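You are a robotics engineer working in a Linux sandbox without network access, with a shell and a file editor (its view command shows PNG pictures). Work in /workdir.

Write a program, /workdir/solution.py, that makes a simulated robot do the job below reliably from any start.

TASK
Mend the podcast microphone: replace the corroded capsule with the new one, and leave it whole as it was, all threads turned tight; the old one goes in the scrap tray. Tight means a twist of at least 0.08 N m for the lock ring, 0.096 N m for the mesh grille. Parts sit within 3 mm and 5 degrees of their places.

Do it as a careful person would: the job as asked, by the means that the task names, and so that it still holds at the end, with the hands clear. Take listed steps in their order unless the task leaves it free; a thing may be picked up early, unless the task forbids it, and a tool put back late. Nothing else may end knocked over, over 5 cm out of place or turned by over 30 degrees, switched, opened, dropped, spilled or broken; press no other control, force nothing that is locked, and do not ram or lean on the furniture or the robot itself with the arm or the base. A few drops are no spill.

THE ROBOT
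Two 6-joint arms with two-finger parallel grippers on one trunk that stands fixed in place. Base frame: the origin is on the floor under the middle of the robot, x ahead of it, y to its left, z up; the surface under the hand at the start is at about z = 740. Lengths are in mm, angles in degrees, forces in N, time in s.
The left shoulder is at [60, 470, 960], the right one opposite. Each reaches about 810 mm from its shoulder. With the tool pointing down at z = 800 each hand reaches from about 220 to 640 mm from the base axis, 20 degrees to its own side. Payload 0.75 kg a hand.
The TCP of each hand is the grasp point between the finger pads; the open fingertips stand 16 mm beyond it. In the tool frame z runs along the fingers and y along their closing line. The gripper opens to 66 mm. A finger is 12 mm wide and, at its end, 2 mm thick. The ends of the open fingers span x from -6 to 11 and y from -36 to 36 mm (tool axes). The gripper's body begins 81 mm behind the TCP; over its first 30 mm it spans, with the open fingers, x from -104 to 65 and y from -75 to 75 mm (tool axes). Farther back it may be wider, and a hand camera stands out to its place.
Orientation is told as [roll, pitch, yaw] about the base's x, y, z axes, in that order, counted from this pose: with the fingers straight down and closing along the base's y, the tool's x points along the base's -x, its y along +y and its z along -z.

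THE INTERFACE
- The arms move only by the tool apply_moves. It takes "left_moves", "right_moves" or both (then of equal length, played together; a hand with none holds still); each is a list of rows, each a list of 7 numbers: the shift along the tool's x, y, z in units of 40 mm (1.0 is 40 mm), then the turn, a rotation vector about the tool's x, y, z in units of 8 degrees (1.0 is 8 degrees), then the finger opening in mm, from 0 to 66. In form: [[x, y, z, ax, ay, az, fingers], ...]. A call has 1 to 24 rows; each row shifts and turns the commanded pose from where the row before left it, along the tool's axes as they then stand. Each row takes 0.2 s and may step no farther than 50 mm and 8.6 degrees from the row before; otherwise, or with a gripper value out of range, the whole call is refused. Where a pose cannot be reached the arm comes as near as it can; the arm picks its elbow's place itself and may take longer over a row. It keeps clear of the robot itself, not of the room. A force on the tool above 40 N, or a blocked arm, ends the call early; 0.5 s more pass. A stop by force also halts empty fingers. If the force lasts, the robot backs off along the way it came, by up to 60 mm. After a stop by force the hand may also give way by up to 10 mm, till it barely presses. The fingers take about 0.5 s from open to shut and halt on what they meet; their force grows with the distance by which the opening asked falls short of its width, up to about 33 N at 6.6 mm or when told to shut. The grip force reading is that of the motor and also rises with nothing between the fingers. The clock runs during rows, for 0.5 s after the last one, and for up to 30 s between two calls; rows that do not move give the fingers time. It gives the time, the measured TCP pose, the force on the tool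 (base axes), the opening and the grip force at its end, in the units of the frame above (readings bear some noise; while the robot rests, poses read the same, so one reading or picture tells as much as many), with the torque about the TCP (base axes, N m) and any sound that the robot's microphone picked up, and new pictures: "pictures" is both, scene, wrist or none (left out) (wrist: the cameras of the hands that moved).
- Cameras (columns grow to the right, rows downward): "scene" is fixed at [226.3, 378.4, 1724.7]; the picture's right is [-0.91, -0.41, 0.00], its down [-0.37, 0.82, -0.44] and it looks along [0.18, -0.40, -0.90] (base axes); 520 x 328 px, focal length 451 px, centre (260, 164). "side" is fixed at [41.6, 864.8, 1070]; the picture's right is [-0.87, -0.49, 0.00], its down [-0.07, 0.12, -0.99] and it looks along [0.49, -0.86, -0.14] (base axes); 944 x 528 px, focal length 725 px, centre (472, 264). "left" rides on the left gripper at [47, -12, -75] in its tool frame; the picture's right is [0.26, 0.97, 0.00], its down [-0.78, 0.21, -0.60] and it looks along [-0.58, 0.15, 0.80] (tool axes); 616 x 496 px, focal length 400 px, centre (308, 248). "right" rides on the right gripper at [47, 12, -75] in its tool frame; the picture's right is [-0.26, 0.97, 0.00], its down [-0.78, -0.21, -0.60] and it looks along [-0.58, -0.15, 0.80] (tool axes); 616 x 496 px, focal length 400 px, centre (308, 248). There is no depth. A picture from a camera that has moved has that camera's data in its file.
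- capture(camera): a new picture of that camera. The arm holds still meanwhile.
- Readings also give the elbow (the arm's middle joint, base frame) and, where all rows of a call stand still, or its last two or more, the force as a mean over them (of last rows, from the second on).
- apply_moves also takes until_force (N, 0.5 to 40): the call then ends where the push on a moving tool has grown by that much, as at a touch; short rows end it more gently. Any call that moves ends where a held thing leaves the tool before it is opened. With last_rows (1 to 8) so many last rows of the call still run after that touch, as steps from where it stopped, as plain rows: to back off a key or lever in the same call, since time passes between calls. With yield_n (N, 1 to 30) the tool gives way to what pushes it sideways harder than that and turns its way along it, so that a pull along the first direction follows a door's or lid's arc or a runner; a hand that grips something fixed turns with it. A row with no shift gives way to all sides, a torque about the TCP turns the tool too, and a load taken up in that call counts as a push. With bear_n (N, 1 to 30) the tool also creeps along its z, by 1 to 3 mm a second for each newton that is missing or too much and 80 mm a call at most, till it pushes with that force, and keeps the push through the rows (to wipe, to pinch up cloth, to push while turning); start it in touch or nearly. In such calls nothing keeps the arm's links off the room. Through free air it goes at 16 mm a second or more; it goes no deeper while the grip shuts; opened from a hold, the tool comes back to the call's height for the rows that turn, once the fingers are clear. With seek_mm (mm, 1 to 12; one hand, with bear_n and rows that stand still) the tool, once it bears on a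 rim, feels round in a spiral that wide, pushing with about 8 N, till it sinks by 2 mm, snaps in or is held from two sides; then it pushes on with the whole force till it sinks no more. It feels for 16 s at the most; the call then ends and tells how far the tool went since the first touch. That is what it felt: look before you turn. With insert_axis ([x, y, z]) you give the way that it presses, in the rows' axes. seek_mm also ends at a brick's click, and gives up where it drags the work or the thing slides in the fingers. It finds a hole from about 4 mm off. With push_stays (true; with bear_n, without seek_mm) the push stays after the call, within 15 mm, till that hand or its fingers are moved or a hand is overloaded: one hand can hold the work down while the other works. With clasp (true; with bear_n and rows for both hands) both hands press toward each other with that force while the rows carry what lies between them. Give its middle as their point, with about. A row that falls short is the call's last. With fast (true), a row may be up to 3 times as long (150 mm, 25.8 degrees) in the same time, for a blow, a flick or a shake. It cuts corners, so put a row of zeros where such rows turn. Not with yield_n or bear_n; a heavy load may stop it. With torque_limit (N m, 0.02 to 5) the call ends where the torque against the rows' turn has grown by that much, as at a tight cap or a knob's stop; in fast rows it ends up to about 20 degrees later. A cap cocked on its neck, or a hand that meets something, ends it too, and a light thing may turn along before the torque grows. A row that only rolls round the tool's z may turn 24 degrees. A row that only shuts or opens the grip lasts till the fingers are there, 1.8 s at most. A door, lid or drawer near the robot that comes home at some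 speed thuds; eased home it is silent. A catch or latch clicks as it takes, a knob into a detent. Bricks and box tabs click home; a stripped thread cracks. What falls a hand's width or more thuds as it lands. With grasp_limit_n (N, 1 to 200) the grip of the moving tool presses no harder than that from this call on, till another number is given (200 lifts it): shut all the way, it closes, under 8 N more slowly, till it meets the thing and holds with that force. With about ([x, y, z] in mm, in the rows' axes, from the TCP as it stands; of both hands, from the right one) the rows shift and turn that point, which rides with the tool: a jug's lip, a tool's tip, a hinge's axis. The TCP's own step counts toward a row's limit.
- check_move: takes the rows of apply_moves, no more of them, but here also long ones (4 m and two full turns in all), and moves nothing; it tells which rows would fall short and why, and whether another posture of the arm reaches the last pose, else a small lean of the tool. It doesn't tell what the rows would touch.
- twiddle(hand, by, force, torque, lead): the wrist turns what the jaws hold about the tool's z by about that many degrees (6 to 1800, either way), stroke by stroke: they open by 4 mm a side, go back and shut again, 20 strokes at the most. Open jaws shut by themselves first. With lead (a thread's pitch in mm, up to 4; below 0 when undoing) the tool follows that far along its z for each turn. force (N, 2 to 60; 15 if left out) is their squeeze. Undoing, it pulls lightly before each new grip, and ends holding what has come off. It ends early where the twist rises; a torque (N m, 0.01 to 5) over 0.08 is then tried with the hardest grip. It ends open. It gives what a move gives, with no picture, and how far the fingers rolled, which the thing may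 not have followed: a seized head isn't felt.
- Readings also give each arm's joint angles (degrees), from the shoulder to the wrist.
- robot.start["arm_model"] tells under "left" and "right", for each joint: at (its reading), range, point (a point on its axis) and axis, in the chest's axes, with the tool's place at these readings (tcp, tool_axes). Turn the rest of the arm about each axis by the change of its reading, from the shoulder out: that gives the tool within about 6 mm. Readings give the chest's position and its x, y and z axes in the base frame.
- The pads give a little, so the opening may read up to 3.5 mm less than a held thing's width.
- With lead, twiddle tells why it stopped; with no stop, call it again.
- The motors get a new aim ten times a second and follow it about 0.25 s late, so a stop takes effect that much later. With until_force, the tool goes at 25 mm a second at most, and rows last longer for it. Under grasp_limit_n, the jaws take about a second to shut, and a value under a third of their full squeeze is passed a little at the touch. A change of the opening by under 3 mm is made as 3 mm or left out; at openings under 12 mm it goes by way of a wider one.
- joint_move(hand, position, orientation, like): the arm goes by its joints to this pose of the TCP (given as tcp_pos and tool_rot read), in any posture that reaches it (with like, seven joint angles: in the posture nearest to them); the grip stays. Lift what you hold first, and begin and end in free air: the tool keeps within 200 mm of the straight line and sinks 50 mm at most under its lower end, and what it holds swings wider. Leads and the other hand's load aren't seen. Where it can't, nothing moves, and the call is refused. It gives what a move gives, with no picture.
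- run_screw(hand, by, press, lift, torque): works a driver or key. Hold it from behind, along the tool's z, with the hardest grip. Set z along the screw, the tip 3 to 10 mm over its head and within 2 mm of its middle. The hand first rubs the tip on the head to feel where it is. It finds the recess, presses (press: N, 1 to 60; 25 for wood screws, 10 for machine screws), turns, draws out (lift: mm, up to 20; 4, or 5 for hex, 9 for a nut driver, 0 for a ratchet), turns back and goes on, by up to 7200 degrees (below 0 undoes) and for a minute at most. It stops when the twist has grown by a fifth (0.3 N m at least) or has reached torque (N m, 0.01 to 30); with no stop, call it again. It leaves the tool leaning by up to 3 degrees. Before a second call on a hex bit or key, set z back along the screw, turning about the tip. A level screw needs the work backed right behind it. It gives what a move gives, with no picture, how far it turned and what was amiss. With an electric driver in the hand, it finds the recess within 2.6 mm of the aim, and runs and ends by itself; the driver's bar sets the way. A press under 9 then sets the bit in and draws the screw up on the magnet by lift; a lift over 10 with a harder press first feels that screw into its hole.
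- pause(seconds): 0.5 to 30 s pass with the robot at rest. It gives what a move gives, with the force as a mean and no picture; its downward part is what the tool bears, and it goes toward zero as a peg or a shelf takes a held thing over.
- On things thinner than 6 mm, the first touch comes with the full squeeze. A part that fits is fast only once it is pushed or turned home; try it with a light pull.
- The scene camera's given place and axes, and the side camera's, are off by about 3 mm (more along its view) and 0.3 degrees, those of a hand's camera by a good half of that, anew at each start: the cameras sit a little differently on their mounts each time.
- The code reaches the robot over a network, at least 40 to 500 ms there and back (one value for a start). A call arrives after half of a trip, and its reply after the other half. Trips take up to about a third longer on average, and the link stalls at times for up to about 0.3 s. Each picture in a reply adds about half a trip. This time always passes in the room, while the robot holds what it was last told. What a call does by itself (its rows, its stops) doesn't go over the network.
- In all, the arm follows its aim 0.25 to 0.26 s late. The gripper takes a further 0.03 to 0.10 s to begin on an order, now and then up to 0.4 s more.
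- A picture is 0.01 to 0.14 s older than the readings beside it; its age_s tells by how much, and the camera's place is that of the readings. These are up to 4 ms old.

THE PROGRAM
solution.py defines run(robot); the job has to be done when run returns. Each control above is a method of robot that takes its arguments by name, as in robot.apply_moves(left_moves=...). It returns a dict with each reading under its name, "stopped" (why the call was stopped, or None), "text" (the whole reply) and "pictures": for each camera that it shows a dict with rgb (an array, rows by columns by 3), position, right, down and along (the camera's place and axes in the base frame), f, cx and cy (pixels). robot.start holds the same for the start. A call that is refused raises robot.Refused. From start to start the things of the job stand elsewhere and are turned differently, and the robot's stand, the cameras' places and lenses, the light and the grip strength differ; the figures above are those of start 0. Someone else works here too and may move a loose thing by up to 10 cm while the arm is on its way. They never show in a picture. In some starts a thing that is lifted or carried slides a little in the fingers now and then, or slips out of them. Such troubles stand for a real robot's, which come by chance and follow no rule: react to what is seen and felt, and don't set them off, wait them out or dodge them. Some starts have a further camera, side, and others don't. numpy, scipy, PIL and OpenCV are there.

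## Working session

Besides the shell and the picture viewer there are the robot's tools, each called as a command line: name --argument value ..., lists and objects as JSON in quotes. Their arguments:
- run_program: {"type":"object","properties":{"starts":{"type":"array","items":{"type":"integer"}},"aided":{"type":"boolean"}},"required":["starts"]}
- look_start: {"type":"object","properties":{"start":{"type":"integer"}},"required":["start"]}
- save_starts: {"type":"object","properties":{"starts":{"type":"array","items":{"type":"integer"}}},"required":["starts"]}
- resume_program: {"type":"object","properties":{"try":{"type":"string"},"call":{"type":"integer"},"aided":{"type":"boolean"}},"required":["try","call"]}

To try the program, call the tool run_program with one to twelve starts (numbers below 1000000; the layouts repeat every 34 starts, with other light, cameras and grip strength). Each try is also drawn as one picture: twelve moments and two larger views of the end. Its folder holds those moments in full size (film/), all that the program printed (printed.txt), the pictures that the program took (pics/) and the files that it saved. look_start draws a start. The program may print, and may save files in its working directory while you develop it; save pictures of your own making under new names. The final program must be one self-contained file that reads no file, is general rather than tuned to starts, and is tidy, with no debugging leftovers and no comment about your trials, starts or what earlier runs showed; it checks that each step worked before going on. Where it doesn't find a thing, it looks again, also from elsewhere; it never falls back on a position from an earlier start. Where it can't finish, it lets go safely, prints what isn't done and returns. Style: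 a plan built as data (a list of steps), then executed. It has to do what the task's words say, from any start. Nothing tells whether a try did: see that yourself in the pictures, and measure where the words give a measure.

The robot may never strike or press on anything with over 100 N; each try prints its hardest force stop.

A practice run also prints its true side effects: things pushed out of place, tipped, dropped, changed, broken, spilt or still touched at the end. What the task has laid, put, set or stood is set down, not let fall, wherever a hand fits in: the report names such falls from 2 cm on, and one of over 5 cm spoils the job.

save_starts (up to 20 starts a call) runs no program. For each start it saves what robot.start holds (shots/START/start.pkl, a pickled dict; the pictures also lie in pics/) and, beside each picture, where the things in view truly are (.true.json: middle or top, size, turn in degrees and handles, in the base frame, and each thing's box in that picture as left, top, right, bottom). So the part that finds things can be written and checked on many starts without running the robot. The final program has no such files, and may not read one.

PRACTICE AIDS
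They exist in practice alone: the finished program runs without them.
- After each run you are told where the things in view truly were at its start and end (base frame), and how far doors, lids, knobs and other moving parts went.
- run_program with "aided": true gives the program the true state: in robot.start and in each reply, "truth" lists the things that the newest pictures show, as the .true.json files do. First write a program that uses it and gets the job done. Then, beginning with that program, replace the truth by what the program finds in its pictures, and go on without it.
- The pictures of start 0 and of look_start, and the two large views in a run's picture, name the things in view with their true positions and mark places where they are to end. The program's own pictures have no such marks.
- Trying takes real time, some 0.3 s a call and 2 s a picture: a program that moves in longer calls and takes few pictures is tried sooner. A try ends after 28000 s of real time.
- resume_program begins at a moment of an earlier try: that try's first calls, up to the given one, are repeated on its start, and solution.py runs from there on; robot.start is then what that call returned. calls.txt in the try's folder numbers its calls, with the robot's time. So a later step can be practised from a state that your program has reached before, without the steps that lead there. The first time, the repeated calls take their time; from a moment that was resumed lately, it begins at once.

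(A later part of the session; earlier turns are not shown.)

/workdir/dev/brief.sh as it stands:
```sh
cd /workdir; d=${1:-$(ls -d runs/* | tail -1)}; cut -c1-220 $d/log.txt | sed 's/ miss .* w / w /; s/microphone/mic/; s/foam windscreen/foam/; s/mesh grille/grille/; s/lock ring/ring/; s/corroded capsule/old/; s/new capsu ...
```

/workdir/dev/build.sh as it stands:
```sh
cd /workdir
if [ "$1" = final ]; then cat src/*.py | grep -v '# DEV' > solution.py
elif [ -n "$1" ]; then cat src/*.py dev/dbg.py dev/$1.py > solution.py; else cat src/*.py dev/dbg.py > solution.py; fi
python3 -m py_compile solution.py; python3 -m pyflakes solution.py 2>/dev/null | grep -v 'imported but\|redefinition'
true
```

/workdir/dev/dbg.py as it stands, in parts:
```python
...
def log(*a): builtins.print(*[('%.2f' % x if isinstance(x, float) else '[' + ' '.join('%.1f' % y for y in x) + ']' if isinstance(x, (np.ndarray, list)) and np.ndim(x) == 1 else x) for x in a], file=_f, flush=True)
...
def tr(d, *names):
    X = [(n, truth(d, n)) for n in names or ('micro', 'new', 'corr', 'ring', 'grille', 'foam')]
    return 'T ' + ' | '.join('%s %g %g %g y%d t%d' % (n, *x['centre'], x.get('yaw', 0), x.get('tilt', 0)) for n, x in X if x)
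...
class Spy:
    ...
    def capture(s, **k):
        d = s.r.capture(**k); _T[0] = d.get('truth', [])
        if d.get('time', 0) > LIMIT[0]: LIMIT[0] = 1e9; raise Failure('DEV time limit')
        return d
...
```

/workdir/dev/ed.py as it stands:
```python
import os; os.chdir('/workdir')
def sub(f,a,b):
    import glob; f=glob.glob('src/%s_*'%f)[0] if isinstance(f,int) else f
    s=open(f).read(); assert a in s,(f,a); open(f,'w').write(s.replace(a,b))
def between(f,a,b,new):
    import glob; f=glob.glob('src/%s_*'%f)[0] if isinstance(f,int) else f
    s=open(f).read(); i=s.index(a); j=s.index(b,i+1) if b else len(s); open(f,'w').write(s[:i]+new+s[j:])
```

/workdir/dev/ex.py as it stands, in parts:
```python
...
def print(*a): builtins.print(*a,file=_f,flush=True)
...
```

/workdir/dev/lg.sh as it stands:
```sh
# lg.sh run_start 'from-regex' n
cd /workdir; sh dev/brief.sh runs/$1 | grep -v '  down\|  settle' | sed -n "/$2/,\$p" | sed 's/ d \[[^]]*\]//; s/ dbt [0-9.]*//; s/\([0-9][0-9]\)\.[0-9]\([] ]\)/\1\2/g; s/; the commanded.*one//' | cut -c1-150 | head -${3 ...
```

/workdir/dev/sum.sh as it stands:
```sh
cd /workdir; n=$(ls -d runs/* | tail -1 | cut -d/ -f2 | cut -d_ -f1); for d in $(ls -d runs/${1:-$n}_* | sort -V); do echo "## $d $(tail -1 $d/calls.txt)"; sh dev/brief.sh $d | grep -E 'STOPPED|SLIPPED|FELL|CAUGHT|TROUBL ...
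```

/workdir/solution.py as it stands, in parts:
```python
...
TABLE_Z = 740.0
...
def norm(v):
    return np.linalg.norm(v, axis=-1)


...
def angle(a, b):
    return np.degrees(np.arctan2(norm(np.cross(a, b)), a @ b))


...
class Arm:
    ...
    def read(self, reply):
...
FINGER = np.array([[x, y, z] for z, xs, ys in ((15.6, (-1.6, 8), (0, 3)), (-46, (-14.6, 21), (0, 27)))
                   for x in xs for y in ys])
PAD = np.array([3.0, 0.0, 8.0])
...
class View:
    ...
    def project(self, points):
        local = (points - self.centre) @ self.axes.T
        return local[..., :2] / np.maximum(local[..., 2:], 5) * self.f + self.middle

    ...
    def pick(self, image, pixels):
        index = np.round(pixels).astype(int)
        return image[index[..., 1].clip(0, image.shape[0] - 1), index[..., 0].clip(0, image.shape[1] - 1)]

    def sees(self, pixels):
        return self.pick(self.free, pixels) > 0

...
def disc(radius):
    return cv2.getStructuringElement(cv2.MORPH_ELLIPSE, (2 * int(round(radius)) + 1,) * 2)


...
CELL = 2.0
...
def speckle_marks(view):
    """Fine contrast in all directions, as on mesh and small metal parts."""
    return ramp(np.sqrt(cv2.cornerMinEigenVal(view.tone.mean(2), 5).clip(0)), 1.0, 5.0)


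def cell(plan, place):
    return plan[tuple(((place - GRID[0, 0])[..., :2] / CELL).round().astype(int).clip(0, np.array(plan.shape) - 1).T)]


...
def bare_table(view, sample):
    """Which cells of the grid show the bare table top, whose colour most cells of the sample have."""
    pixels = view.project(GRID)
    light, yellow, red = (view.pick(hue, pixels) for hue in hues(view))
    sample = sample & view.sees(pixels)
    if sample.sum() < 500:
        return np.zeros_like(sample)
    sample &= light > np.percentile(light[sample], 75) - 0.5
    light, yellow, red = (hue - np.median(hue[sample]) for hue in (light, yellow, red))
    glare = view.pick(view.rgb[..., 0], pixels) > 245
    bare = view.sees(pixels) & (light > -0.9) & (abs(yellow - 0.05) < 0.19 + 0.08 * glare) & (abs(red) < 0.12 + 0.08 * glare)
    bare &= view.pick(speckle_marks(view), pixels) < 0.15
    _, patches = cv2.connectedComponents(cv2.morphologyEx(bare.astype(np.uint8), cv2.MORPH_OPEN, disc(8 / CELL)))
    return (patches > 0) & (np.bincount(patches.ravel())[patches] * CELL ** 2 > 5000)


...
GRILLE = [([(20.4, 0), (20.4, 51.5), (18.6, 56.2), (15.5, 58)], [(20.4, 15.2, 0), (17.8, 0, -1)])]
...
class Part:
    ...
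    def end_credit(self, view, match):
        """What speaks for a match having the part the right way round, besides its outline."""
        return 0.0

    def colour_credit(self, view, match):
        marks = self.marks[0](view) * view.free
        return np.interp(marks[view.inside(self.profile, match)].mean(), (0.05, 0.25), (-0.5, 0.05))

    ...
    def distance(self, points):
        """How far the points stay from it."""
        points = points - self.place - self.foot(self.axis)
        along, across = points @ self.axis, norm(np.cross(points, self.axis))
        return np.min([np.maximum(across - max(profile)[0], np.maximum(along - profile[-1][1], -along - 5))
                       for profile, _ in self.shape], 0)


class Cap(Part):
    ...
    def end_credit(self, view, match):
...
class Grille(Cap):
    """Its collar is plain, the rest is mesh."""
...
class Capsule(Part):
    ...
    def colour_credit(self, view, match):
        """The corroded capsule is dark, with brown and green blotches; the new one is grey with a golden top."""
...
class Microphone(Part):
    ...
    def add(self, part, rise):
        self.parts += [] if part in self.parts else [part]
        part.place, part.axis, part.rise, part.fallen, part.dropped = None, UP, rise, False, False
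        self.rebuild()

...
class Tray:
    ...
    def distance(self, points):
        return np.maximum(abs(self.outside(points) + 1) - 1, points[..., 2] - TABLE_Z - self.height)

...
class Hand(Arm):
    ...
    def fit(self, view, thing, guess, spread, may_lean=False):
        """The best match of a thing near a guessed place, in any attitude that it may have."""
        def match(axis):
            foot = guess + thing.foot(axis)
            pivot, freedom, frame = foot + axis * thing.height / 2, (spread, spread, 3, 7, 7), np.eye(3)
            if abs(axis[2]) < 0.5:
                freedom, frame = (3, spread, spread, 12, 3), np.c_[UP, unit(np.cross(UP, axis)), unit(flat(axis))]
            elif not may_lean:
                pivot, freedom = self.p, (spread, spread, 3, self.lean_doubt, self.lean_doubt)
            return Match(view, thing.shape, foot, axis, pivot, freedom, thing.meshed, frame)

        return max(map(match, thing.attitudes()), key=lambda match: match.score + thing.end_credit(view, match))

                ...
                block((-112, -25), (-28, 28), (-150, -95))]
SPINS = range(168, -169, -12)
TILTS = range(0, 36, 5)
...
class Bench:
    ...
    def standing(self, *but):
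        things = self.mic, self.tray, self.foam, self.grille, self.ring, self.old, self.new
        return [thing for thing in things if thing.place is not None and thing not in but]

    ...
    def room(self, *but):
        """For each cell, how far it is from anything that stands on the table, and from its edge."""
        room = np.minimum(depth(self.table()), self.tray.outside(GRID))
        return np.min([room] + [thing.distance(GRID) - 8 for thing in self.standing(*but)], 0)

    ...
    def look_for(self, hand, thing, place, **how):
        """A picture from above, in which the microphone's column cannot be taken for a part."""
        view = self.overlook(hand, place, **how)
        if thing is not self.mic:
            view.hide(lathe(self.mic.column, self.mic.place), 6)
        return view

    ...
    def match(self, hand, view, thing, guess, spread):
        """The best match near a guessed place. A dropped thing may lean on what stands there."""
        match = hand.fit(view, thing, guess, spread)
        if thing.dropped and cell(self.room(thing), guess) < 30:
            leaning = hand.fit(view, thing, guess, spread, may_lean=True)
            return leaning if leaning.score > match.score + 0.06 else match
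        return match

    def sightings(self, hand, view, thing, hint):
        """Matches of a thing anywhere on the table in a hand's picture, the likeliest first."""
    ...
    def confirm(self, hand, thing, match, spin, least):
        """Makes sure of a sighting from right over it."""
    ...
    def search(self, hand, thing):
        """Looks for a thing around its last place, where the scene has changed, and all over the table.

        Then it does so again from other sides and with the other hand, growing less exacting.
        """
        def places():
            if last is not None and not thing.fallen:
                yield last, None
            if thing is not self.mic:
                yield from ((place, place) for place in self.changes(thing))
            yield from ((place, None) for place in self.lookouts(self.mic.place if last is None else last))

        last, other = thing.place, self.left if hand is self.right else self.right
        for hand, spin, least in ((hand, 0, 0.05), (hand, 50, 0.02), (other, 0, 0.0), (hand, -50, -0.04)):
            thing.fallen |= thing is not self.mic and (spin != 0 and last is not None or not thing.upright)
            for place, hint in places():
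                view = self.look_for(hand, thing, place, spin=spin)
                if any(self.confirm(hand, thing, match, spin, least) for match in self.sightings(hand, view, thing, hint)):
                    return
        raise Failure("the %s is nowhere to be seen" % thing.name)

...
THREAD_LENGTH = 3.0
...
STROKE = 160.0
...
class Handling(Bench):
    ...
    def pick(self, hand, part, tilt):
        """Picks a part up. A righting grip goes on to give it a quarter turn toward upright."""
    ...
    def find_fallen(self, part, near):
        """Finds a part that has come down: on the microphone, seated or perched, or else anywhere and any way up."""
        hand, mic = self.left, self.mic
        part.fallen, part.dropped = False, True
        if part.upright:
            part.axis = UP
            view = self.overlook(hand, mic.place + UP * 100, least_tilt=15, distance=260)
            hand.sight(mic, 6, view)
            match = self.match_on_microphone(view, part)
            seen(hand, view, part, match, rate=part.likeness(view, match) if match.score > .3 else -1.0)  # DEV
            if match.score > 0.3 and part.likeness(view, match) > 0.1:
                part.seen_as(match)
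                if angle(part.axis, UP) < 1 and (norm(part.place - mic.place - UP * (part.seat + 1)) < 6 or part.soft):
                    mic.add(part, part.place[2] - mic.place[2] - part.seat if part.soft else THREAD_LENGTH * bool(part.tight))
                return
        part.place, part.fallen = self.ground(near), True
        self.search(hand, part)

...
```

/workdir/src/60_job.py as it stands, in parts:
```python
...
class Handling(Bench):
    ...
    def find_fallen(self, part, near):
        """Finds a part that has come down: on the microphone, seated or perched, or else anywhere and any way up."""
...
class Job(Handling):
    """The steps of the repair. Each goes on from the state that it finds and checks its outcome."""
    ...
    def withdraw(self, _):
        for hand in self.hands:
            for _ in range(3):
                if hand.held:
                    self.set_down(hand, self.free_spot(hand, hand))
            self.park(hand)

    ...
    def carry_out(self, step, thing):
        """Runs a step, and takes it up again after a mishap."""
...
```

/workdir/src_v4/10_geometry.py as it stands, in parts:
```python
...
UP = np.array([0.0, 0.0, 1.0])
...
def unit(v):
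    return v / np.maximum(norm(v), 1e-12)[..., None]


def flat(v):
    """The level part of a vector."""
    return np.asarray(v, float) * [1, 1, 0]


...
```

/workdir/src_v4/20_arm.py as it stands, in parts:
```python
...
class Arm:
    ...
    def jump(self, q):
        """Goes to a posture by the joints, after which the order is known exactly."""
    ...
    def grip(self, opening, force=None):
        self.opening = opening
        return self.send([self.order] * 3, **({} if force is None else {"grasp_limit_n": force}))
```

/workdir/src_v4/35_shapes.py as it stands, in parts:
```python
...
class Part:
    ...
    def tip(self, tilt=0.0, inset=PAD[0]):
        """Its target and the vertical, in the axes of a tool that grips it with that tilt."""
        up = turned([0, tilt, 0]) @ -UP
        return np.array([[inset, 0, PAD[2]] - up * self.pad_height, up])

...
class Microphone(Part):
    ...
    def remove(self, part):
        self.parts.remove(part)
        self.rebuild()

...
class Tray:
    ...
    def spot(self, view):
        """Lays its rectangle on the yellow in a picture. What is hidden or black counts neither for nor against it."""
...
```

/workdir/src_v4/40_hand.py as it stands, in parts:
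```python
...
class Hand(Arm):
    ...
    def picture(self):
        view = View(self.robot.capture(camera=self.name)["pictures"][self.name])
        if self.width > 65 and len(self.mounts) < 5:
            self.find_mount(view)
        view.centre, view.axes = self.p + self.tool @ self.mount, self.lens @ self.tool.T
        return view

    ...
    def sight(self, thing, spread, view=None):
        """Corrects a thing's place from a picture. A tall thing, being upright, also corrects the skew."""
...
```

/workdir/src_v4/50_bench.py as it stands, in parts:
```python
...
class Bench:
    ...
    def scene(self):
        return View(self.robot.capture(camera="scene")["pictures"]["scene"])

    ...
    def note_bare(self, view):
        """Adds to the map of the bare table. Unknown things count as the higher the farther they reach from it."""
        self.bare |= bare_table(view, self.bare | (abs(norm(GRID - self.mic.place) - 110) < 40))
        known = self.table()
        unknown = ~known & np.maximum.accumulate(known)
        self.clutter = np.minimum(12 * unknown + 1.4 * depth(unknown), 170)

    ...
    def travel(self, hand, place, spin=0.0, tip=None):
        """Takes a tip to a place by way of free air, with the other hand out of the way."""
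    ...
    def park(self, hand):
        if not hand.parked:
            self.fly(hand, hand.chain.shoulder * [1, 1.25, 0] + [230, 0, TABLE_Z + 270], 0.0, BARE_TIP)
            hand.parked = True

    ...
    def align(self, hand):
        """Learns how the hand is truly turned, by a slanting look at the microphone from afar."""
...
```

```bash
cd /workdir && sh dev/sum.sh 054; sh dev/lg.sh 054_start88 'SLIPPED' 24
```

```text
## runs/054_start88 578 921.5 s apply_moves
way new left 5 cramp 0.25; rise 0.14; rise 3.13; stroke 0.21 left 0.00; CAUGHT grille; rise 2.81; stroke 0.28 left 0.00; rise -0.04; 
```

```bash
cd /workdir && cat > dev/p13.py <<'E'

def run(robot):
    robot = Spy(robot)
    job = Job(robot); hand, mic = job.left, job.mic
    hand.grip(66.0)
    mic.remove(job.foam); mic.remove(job.grille)
    mic.place = mic.home = np.array([353., 60, 739])
    for h in job.hands:
        job.park(h); h.jump(h.goal); h.picture()
    view = job.scene()
    job.align(hand); job.travel(hand, mic.place + UP * 190 + 30 * unit(flat(hand.p - mic.place)), tip=job.foam.tip(5)); log(hand.sight(mic, 10)); job.align(hand)
    job.tray.spot(view); job.foam.place = np.array([386., 206, 739]); job.new.place = np.array([321., -61, 740]); job.note_bare(view); job.first_scene = view
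    job.find_fallen(job.grille, mic.place)
    log('FELL', job.grille.place, job.grille.axis, tr(robot.capture(camera='left'), 'grille'))
    job.carry_out(Job.set_aside, job.grille)
    job.withdraw(None)
E
sh dev/build.sh p13
```

```text
(no output)
```

resume_program --try "053_start88" --call 119 --aided true

```text
start 88: the program ran to its end; ended at 282 s after 48 calls; force stops 0; side effects: none; picture: runs/055_start88/film.png
truly, at the start (base frame, mm): podcast microphone middle [353.0, 63.0, 796.0], turned -104.0 degrees; new capsule middle [321.0, -61.0, 755.0], turned -46.0 degrees; foam windscreen middle [353.0, 63.0, 876.0], turned -104.0 degrees; mesh grille middle [353.0, 63.0, 864.0], turned -104.0 degrees; scrap tray top [542.0, 43.0, 744.0], turned -32.0 degrees; capsule holder middle [412.0, -90.0, 746.0], turned 90.0 degrees; scrap tray middle [542.0, 43.0, 753.0], turned -32.0 degrees; black keycap middle [412.0, 406.0, 745.0], turned -84.0 degrees; orange keycap middle [472.0, 406.0, 745.0], turned -99.0 degrees; purple keycap middle [412.0, 458.0, 745.0], turned -92.0 degrees; blue keycap middle [472.0, 458.0, 745.0], turned -84.0 degrees
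truly, at the end (base frame, mm): podcast microphone middle [353.0, 62.0, 796.0], turned -104.0 degrees; new capsule middle [321.0, -61.0, 755.0], turned -46.0 degrees; foam windscreen middle [387.0, 204.0, 769.0], turned -90.0 degrees; lock ring middle [353.0, 62.0, 852.0], turned -104.0 degrees; mesh grille middle [494.0, 197.0, 769.0], turned 113.0 degrees; corroded capsule middle [353.0, 63.0, 859.0], turned -107.0 degrees; scrap tray top [542.0, 43.0, 744.0], turned -32.0 degrees; red keycap middle [412.0, 510.0, 745.0], turned -94.0 degrees; purple keycap middle [412.0, 458.0, 745.0], turned -92.0 degrees; red plug middle [458.0, -515.0, 745.0], turned 90.0 degrees; white keycap middle [472.0, 510.0, 745.0], turned -99.0 degrees; red plug middle [458.0, -475.0, 745.0], turned 90.0 degrees; black keycap middle [412.0, 406.0, 745.0], turned -84.0 degrees; blue keycap middle [472.0, 458.0, 745.0], turned -84.0 degrees; keypad case middle [512.0, 660.0, 757.0], turned -90.0 degrees; yellow keycap middle [532.0, 510.0, 745.0], turned -92.0 degrees
```

```bash
cd /workdir && sh dev/lg.sh 055_start88 '.' 40; grep -n 'match_on_microphone' src/60_job.py
```

```text
  #1 see mic [354 56 740] score 0.78
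align left [2.0 0.1 -2.8] [46 -12 -74] 2
  #2 see mic [352 61 737] score 0.73
True
  #3 see mic [351 60 734] score 0.75
align left [2.2 1.5 -3.0] [46 -12 -74] 4
  tray [542 48 740] [0.0 0.0 150] 0.91
  #4 see mic [351 60 736] score 0.79
  #5 see grille [371 74 841] score 0.70 ax [0.4 0.2 0.9] like 0.40
FELL [360 67 838] [0.4 0.2 0.9] T grille 363 70 877 y99 t26
way grille left 0 cramp 0.00
  #6 see grille [374 74 840] score 0.56 ax [0.4 0.2 0.9]
  #7 see grille [374 74 841] score 0.55 ax [0.4 0.3 0.9]
grip grille t245 at [355 61 837] w 40  
  #8 hold grille [2.8 -0.2 32] [1.0 1.1] score 0.48
ODD slid 1.4 deg 8.3 mm t247 at [354 61 863] w 40  T grille 355 65 904 y94 t2
spot [494 196 740] [0.0 0.0 1.0] cramp 0.00 1
  #9 hold grille [2.8 -0.6 32] [0.8 1.7] score 0.62
  #10 see grille [494 195 738] score 0.51
set down t272 at [495 195 738] w 60  T grille 494 197 769 y113 t0 | micro 353 62 796 y-104 t0
174:    def match_on_microphone(self, view, part):
196:            match = self.match_on_microphone(view, part)
```

```bash
cd /workdir && sh dev/build.sh final && wc solution.py && awk 'length>120{print FILENAME": "FNR": "length": "$0}' src/*.py | grep -v '# DEV'; python3 -m pyflakes solution.py; python3 -m pycodestyle --max-line-length=120 solution.py | head; grep -n 'log(\|show(\|seen(\|truth\|open(' solution.py; grep -n '#' solution.py
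```

```text
 1768 10207 84748 solution.py
src/33_marks.py: 2: 122: GRID = np.stack(np.meshgrid(np.arange(120, 760, CELL), np.arange(-340, 480, CELL), [TABLE_Z], indexing="ij"), -1)[:, :, 0]
src/33_marks.py: 75: 125:     bare = view.sees(pixels) & (light > -0.9) & (abs(yellow - 0.05) < 0.19 + 0.08 * glare) & (abs(red) < 0.12 + 0.08 * glare)
src/35_shapes.py: 86: 121:         return match.score - self.least_score + min(self.end_credit(view, match), 0.05) + self.colour_credit(view, match)
src/35_shapes.py: 106: 121:         """By how much a tool is turned wrong to grip it where it lies. Only to be righted does it need one way round."""
src/35_shapes.py: 153: 127:         speckle = cv2.morphologyEx(speckle_marks(view), cv2.MORPH_CLOSE, disc(2.5 * view.f / norm(view.centre - match.origin)))
src/40_hand.py: 49: 121:             slopes = np.stack([((view.project(points - e / 100) - pixels) * normals).sum(1) * 100 for e in np.eye(3)], 1)
src/50_bench.py: 23: 130:         self.grille = Grille("mesh grille", GRILLE, (speckle_marks, 40, 14), seat=95, waist=27, width=40, squeeze=18, tight=0.096)
src/50_bench.py: 38: 124:         return [other for other in self.standing(thing, self.tray) if other is self.mic or other.marks[0] is thing.marks[0]]
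src/50_bench.py: 73: 129:         cost = way + 12 * (way - 38).clip(0) + 9 * beyond.clip(0) + 20 * (beyond - 7).clip(0) + 3 * (70 - self.room(mic)).clip(0)
src/50_bench.py: 152: 122:         others = [thing for thing in self.standing(part) if thing is not self.mic or norm(flat(thing.place - place)) > 15]
src/50_bench.py: 161: 122:             finger = np.r_[np.linspace(FINGER[:4], FINGER[4:], 7).reshape(-1, 3) + half, np.linspace(PAD, PAD + half, 15)]
src/50_bench.py: 227: 127:         yield from sorted(self.changed[:8], key=lambda place: any(other.distance(place) < 0 for other in self.standing(thing)))
src/50_bench.py: 300: 123:                 if any(self.confirm(hand, thing, match, spin, least) for match in self.sightings(hand, view, thing, hint)):
src/60_job.py: 201: 126:                     mic.add(part, part.place[2] - mic.place[2] - part.seat if part.soft else THREAD_LENGTH * bool(part.tight))
src/60_job.py: 276: 121:         while hand.goal[5] > -STROKE and np.mean(twists[-2:]) < 0.26 and twists[-1] < 0.3 and np.sum(twists[-16:]) < 2.7:
src/60_job.py: 304: 129:                 self.travel(hand, mic.place + UP * (mic.height + 25) + 30 * unit(flat(hand.p - mic.place)), tip=self.foam.tip(5))
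src/60_job.py: 337: 124:             if part.place is not None and part.upright and norm(flat(part.place - self.mic.place)) > 80 + 40 * part.dropped:
457:    def share_seen(self):
531:    r, g, b = np.log(cv2.GaussianBlur(view.rgb.astype(np.float32), (0, 0), 0.8) + 10).transpose(2, 0, 1)
31:# ---------------------------------------------------------------- geometry
65:# ---------------------------------------------------------------- arms
293:# ---------------------------------------------------------------- vision
296:# A finger in the tool's axes, y counted from its inner face: its corners, and three edges that show.
605:# ---------------------------------------------------------------- the things
867:# ---------------------------------------------------------------- hands
1008:# ---------------------------------------------------------------- the bench
1050:    # -------- the table
1109:    # -------- getting about
1210:    # -------- finding things
1328:# ---------------------------------------------------------------- handling
1599:# ---------------------------------------------------------------- the steps
python3.13: No module named pyflakes
python3.13: No module named pycodestyle
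```

```bash
cd /workdir && cat > /tmp/e.py <<'E'
exec(open('/workdir/dev/ed.py').read())
sub(33,'''GRID = np.stack(np.meshgrid(np.arange(120, 760, CELL), np.arange(-340, 480, CELL), [TABLE_Z], indexing="ij"), -1)[:, :, 0]
''','''# The table's plane within reach, as cells. A plan is an array with one value for each cell.
GRID = np.array([[[x, y, TABLE_Z] for y in np.arange(-340, 480, CELL)] for x in np.arange(120, 760, CELL)])
''')
sub(33,'''    glare = view.pick(view.rgb[..., 0], pixels) > 245
    bare = view.sees(pixels) & (light > -0.9) & (abs(yellow - 0.05) < 0.19 + 0.08 * glare) & (abs(red) < 0.12 + 0.08 * glare)
''','''    glare = 0.08 * (view.pick(view.rgb[..., 0], pixels) > 245)
    bare = view.sees(pixels) & (light > -0.9) & (abs(yellow - 0.05) < 0.19 + glare) & (abs(red) < 0.12 + glare)
''')
sub(35,'''        return match.score - self.least_score + min(self.end_credit(view, match), 0.05) + self.colour_credit(view, match)
''','''        credit = min(self.end_credit(view, match), 0.05) + self.colour_credit(view, match)
        return match.score - self.least_score + credit
''')
sub(35,'''        """By how much a tool is turned wrong to grip it where it lies. Only to be righted does it need one way round."""
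''','''        """By how much a tool is turned wrong to grip it where it lies. A righting grip fits only one way round."""
''')
sub(35,'''        speckle = cv2.morphologyEx(speckle_marks(view), cv2.MORPH_CLOSE, disc(2.5 * view.f / norm(view.centre - match.origin)))
''','''        holes = disc(2.5 * view.f / norm(view.centre - match.origin))
        speckle = cv2.morphologyEx(speckle_marks(view), cv2.MORPH_CLOSE, holes)
''')
sub(40,'''            slopes = np.stack([((view.project(points - e / 100) - pixels) * normals).sum(1) * 100 for e in np.eye(3)], 1)
''','''            moved = [view.project(points - axis / 100) - pixels for axis in np.eye(3)]
            slopes = np.stack([(by * normals).sum(1) * 100 for by in moved], 1)
''')
sub(40,'''        """The best match of a thing near a guessed place, in any attitude that it may have."""
''','''        """The best match of a thing near a guessed place, in any attitude that it may have.

        Unless a standing thing may lean, any tilt that shows is put down to the hand.
        """
''')
sub(50,'''        self.grille = Grille("mesh grille", GRILLE, (speckle_marks, 40, 14), seat=95, waist=27, width=40, squeeze=18, tight=0.096)
''','''        self.grille = Grille("mesh grille", GRILLE, (speckle_marks, 40, 14), seat=95, waist=27, width=40, squeeze=18,
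                             tight=0.096)
''')
sub(50,'''        return [other for other in self.standing(thing, self.tray) if other is self.mic or other.marks[0] is thing.marks[0]]
''','''        others = self.standing(thing, self.tray)
        return [other for other in others if other is self.mic or other.marks[0] is thing.marks[0]]
''')
sub(50,'''        cost = way + 12 * (way - 38).clip(0) + 9 * beyond.clip(0) + 20 * (beyond - 7).clip(0) + 3 * (70 - self.room(mic)).clip(0)
''','''        cost = (way + 12 * (way - 38).clip(0) + 9 * beyond.clip(0) + 20 * (beyond - 7).clip(0)
                + 3 * (70 - self.room(mic)).clip(0))
''')
sub(50,'''        others = [thing for thing in self.standing(part) if thing is not self.mic or norm(flat(thing.place - place)) > 15]
''','''        others = [thing for thing in self.standing(part)
                  if thing is not self.mic or norm(flat(thing.place - place)) > 15]
''')
sub(50,'''            finger = np.r_[np.linspace(FINGER[:4], FINGER[4:], 7).reshape(-1, 3) + half, np.linspace(PAD, PAD + half, 15)]
''','''            finger = np.r_[FINGER_POINTS + half, np.linspace(PAD, PAD + half, 15)]
''')
sub(50,'''SPINS = range''','''FINGER_POINTS = np.linspace(FINGER[:4], FINGER[4:], 7).reshape(-1, 3)
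SPINS = range''')
sub(50,'''        yield from sorted(self.changed[:8], key=lambda place: any(other.distance(place) < 0 for other in self.standing(thing)))
''','''        others = self.standing(thing)
        yield from sorted(self.changed[:8], key=lambda place: any(other.distance(place) < 0 for other in others))
''')
sub(50,'''                view = self.look_for(hand, thing, place, spin=spin)
                if any(self.confirm(hand, thing, match, spin, least) for match in self.sightings(hand, view, thing, hint)):
''','''                matches = self.sightings(hand, self.look_for(hand, thing, place, spin=spin), thing, hint)
                if any(self.confirm(hand, thing, match, spin, least) for match in matches):
''')
sub(60,'''                if angle(part.axis, UP) < 1 and (norm(part.place - mic.place - UP * (part.seat + 1)) < 6 or part.soft):
                    mic.add(part, part.place[2] - mic.place[2] - part.seat if part.soft else THREAD_LENGTH * bool(part.tight))
''','''                off = part.place - mic.place - UP * part.seat
                if angle(part.axis, UP) < 1 and (norm(off - UP) < 6 or part.soft):
                    mic.add(part, off[2] if part.soft else THREAD_LENGTH * bool(part.tight))
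''')
sub(60,'''        while hand.goal[5] > -STROKE and np.mean(twists[-2:]) < 0.26 and twists[-1] < 0.3 and np.sum(twists[-16:]) < 2.7:
''','''        while hand.goal[5] > -STROKE and np.mean(twists[-2:]) < 0.26 and twists[-1] < 0.3 and sum(twists[-16:]) < 2.7:
''')
sub(60,'''                self.travel(hand, mic.place + UP * (mic.height + 25) + 30 * unit(flat(hand.p - mic.place)), tip=self.foam.tip(5))
''','''                station = mic.place + UP * (mic.height + 25) + 30 * unit(flat(hand.p - mic.place))
                self.travel(hand, station, tip=self.foam.tip(5))
''')
sub(60,'''            if part.place is not None and part.upright and norm(flat(part.place - self.mic.place)) > 80 + 40 * part.dropped:
''','''            clear = 120 if part.dropped else 80
            if part.place is not None and part.upright and norm(flat(part.place - self.mic.place)) > clear:
''')
E
python3 /tmp/e.py && sh dev/build.sh final && awk 'length>120' solution.py; cat > /tmp/chk.py <<'E'
import ast,builtins,sys,re
src=open('/workdir/solution.py').read(); t=ast.parse(src)
g={}; exec(src,g)
import symtable
def walk(tb):
    for s in tb.get_symbols():
        if s.is_global() and s.is_referenced() and s.get_name() not in g and not hasattr(builtins,s.get_name()): print('undefined',s.get_name(),tb.get_name())
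        if tb.get_type()=='function' and s.is_local() and s.is_assigned() and not s.is_referenced() and not s.get_name().startswith('_'):
            if not any(s.get_name() in [x.get_name() for x in c.get_symbols()] for c in tb.get_children()): print('unused local',s.get_name(),tb.get_name())
    for c in tb.get_children(): walk(c)
walk(symtable.symtable(src,'s','exec'))
for n in ast.walk(t):
    if isinstance(n,(ast.FunctionDef,ast.ClassDef)) and len(re.findall(r'\b%s\b'%n.name,src))<2 and not n.name.startswith('__'): print('unused def',n.name)
for k in g:
    if k.isupper() and len(re.findall(r'\b%s\b'%k,src))<2: print('unused const',k)
for a in set(re.findall(r'self\.(\w+)',src)):
    if len(re.findall(r'\b%s\b'%a,src))<2: print('unused attr',a)
import numpy as np
G=np.stack(np.meshgrid(np.arange(120, 760, 2.), np.arange(-340, 480, 2.), [740.], indexing="ij"), -1)[:, :, 0]
print(np.array_equal(G,g['GRID']))
E
python3 /tmp/chk.py; python3 -c "
import numpy as np,time
t=time.time();G = np.array([[[x, y, 740.] for y in np.arange(-340, 480, 2.)] for x in np.arange(120, 760, 2.)]);print(time.time()-t)"
```

```text
undefined a top
undefined z top
undefined xs top
undefined ys top
undefined x top
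undefined y top
unused local along distance
unused local across distance
unused local lean rise
unused local around sightings
unused def run
True
0.04331016540527344
```

```bash
cd /workdir && cp solution.py dev/final_056.py && md5sum solution.py && ls -d runs/* | sed 's/.*start//' | sort -nu | tr '\n' ' '
```

```text
85a4e0892d245c397e1d63a2bc3047b4  solution.py
0 1 2 3 4 5 6 7 8 9 10 11 12 13 14 15 16 17 18 19 20 21 22 23 24 25 26 27 28 29 30 31 32 33 34 38 39 41 46 47 48 49 50 51 52 53 54 55 56 57 58 59 60 61 62 63 64 65 66 67 68 69 71 72 73 74 75 76 77 78 79 80 81 82 83 84 85 86 87 88 89 90 91 92 100 101 102 103 
```

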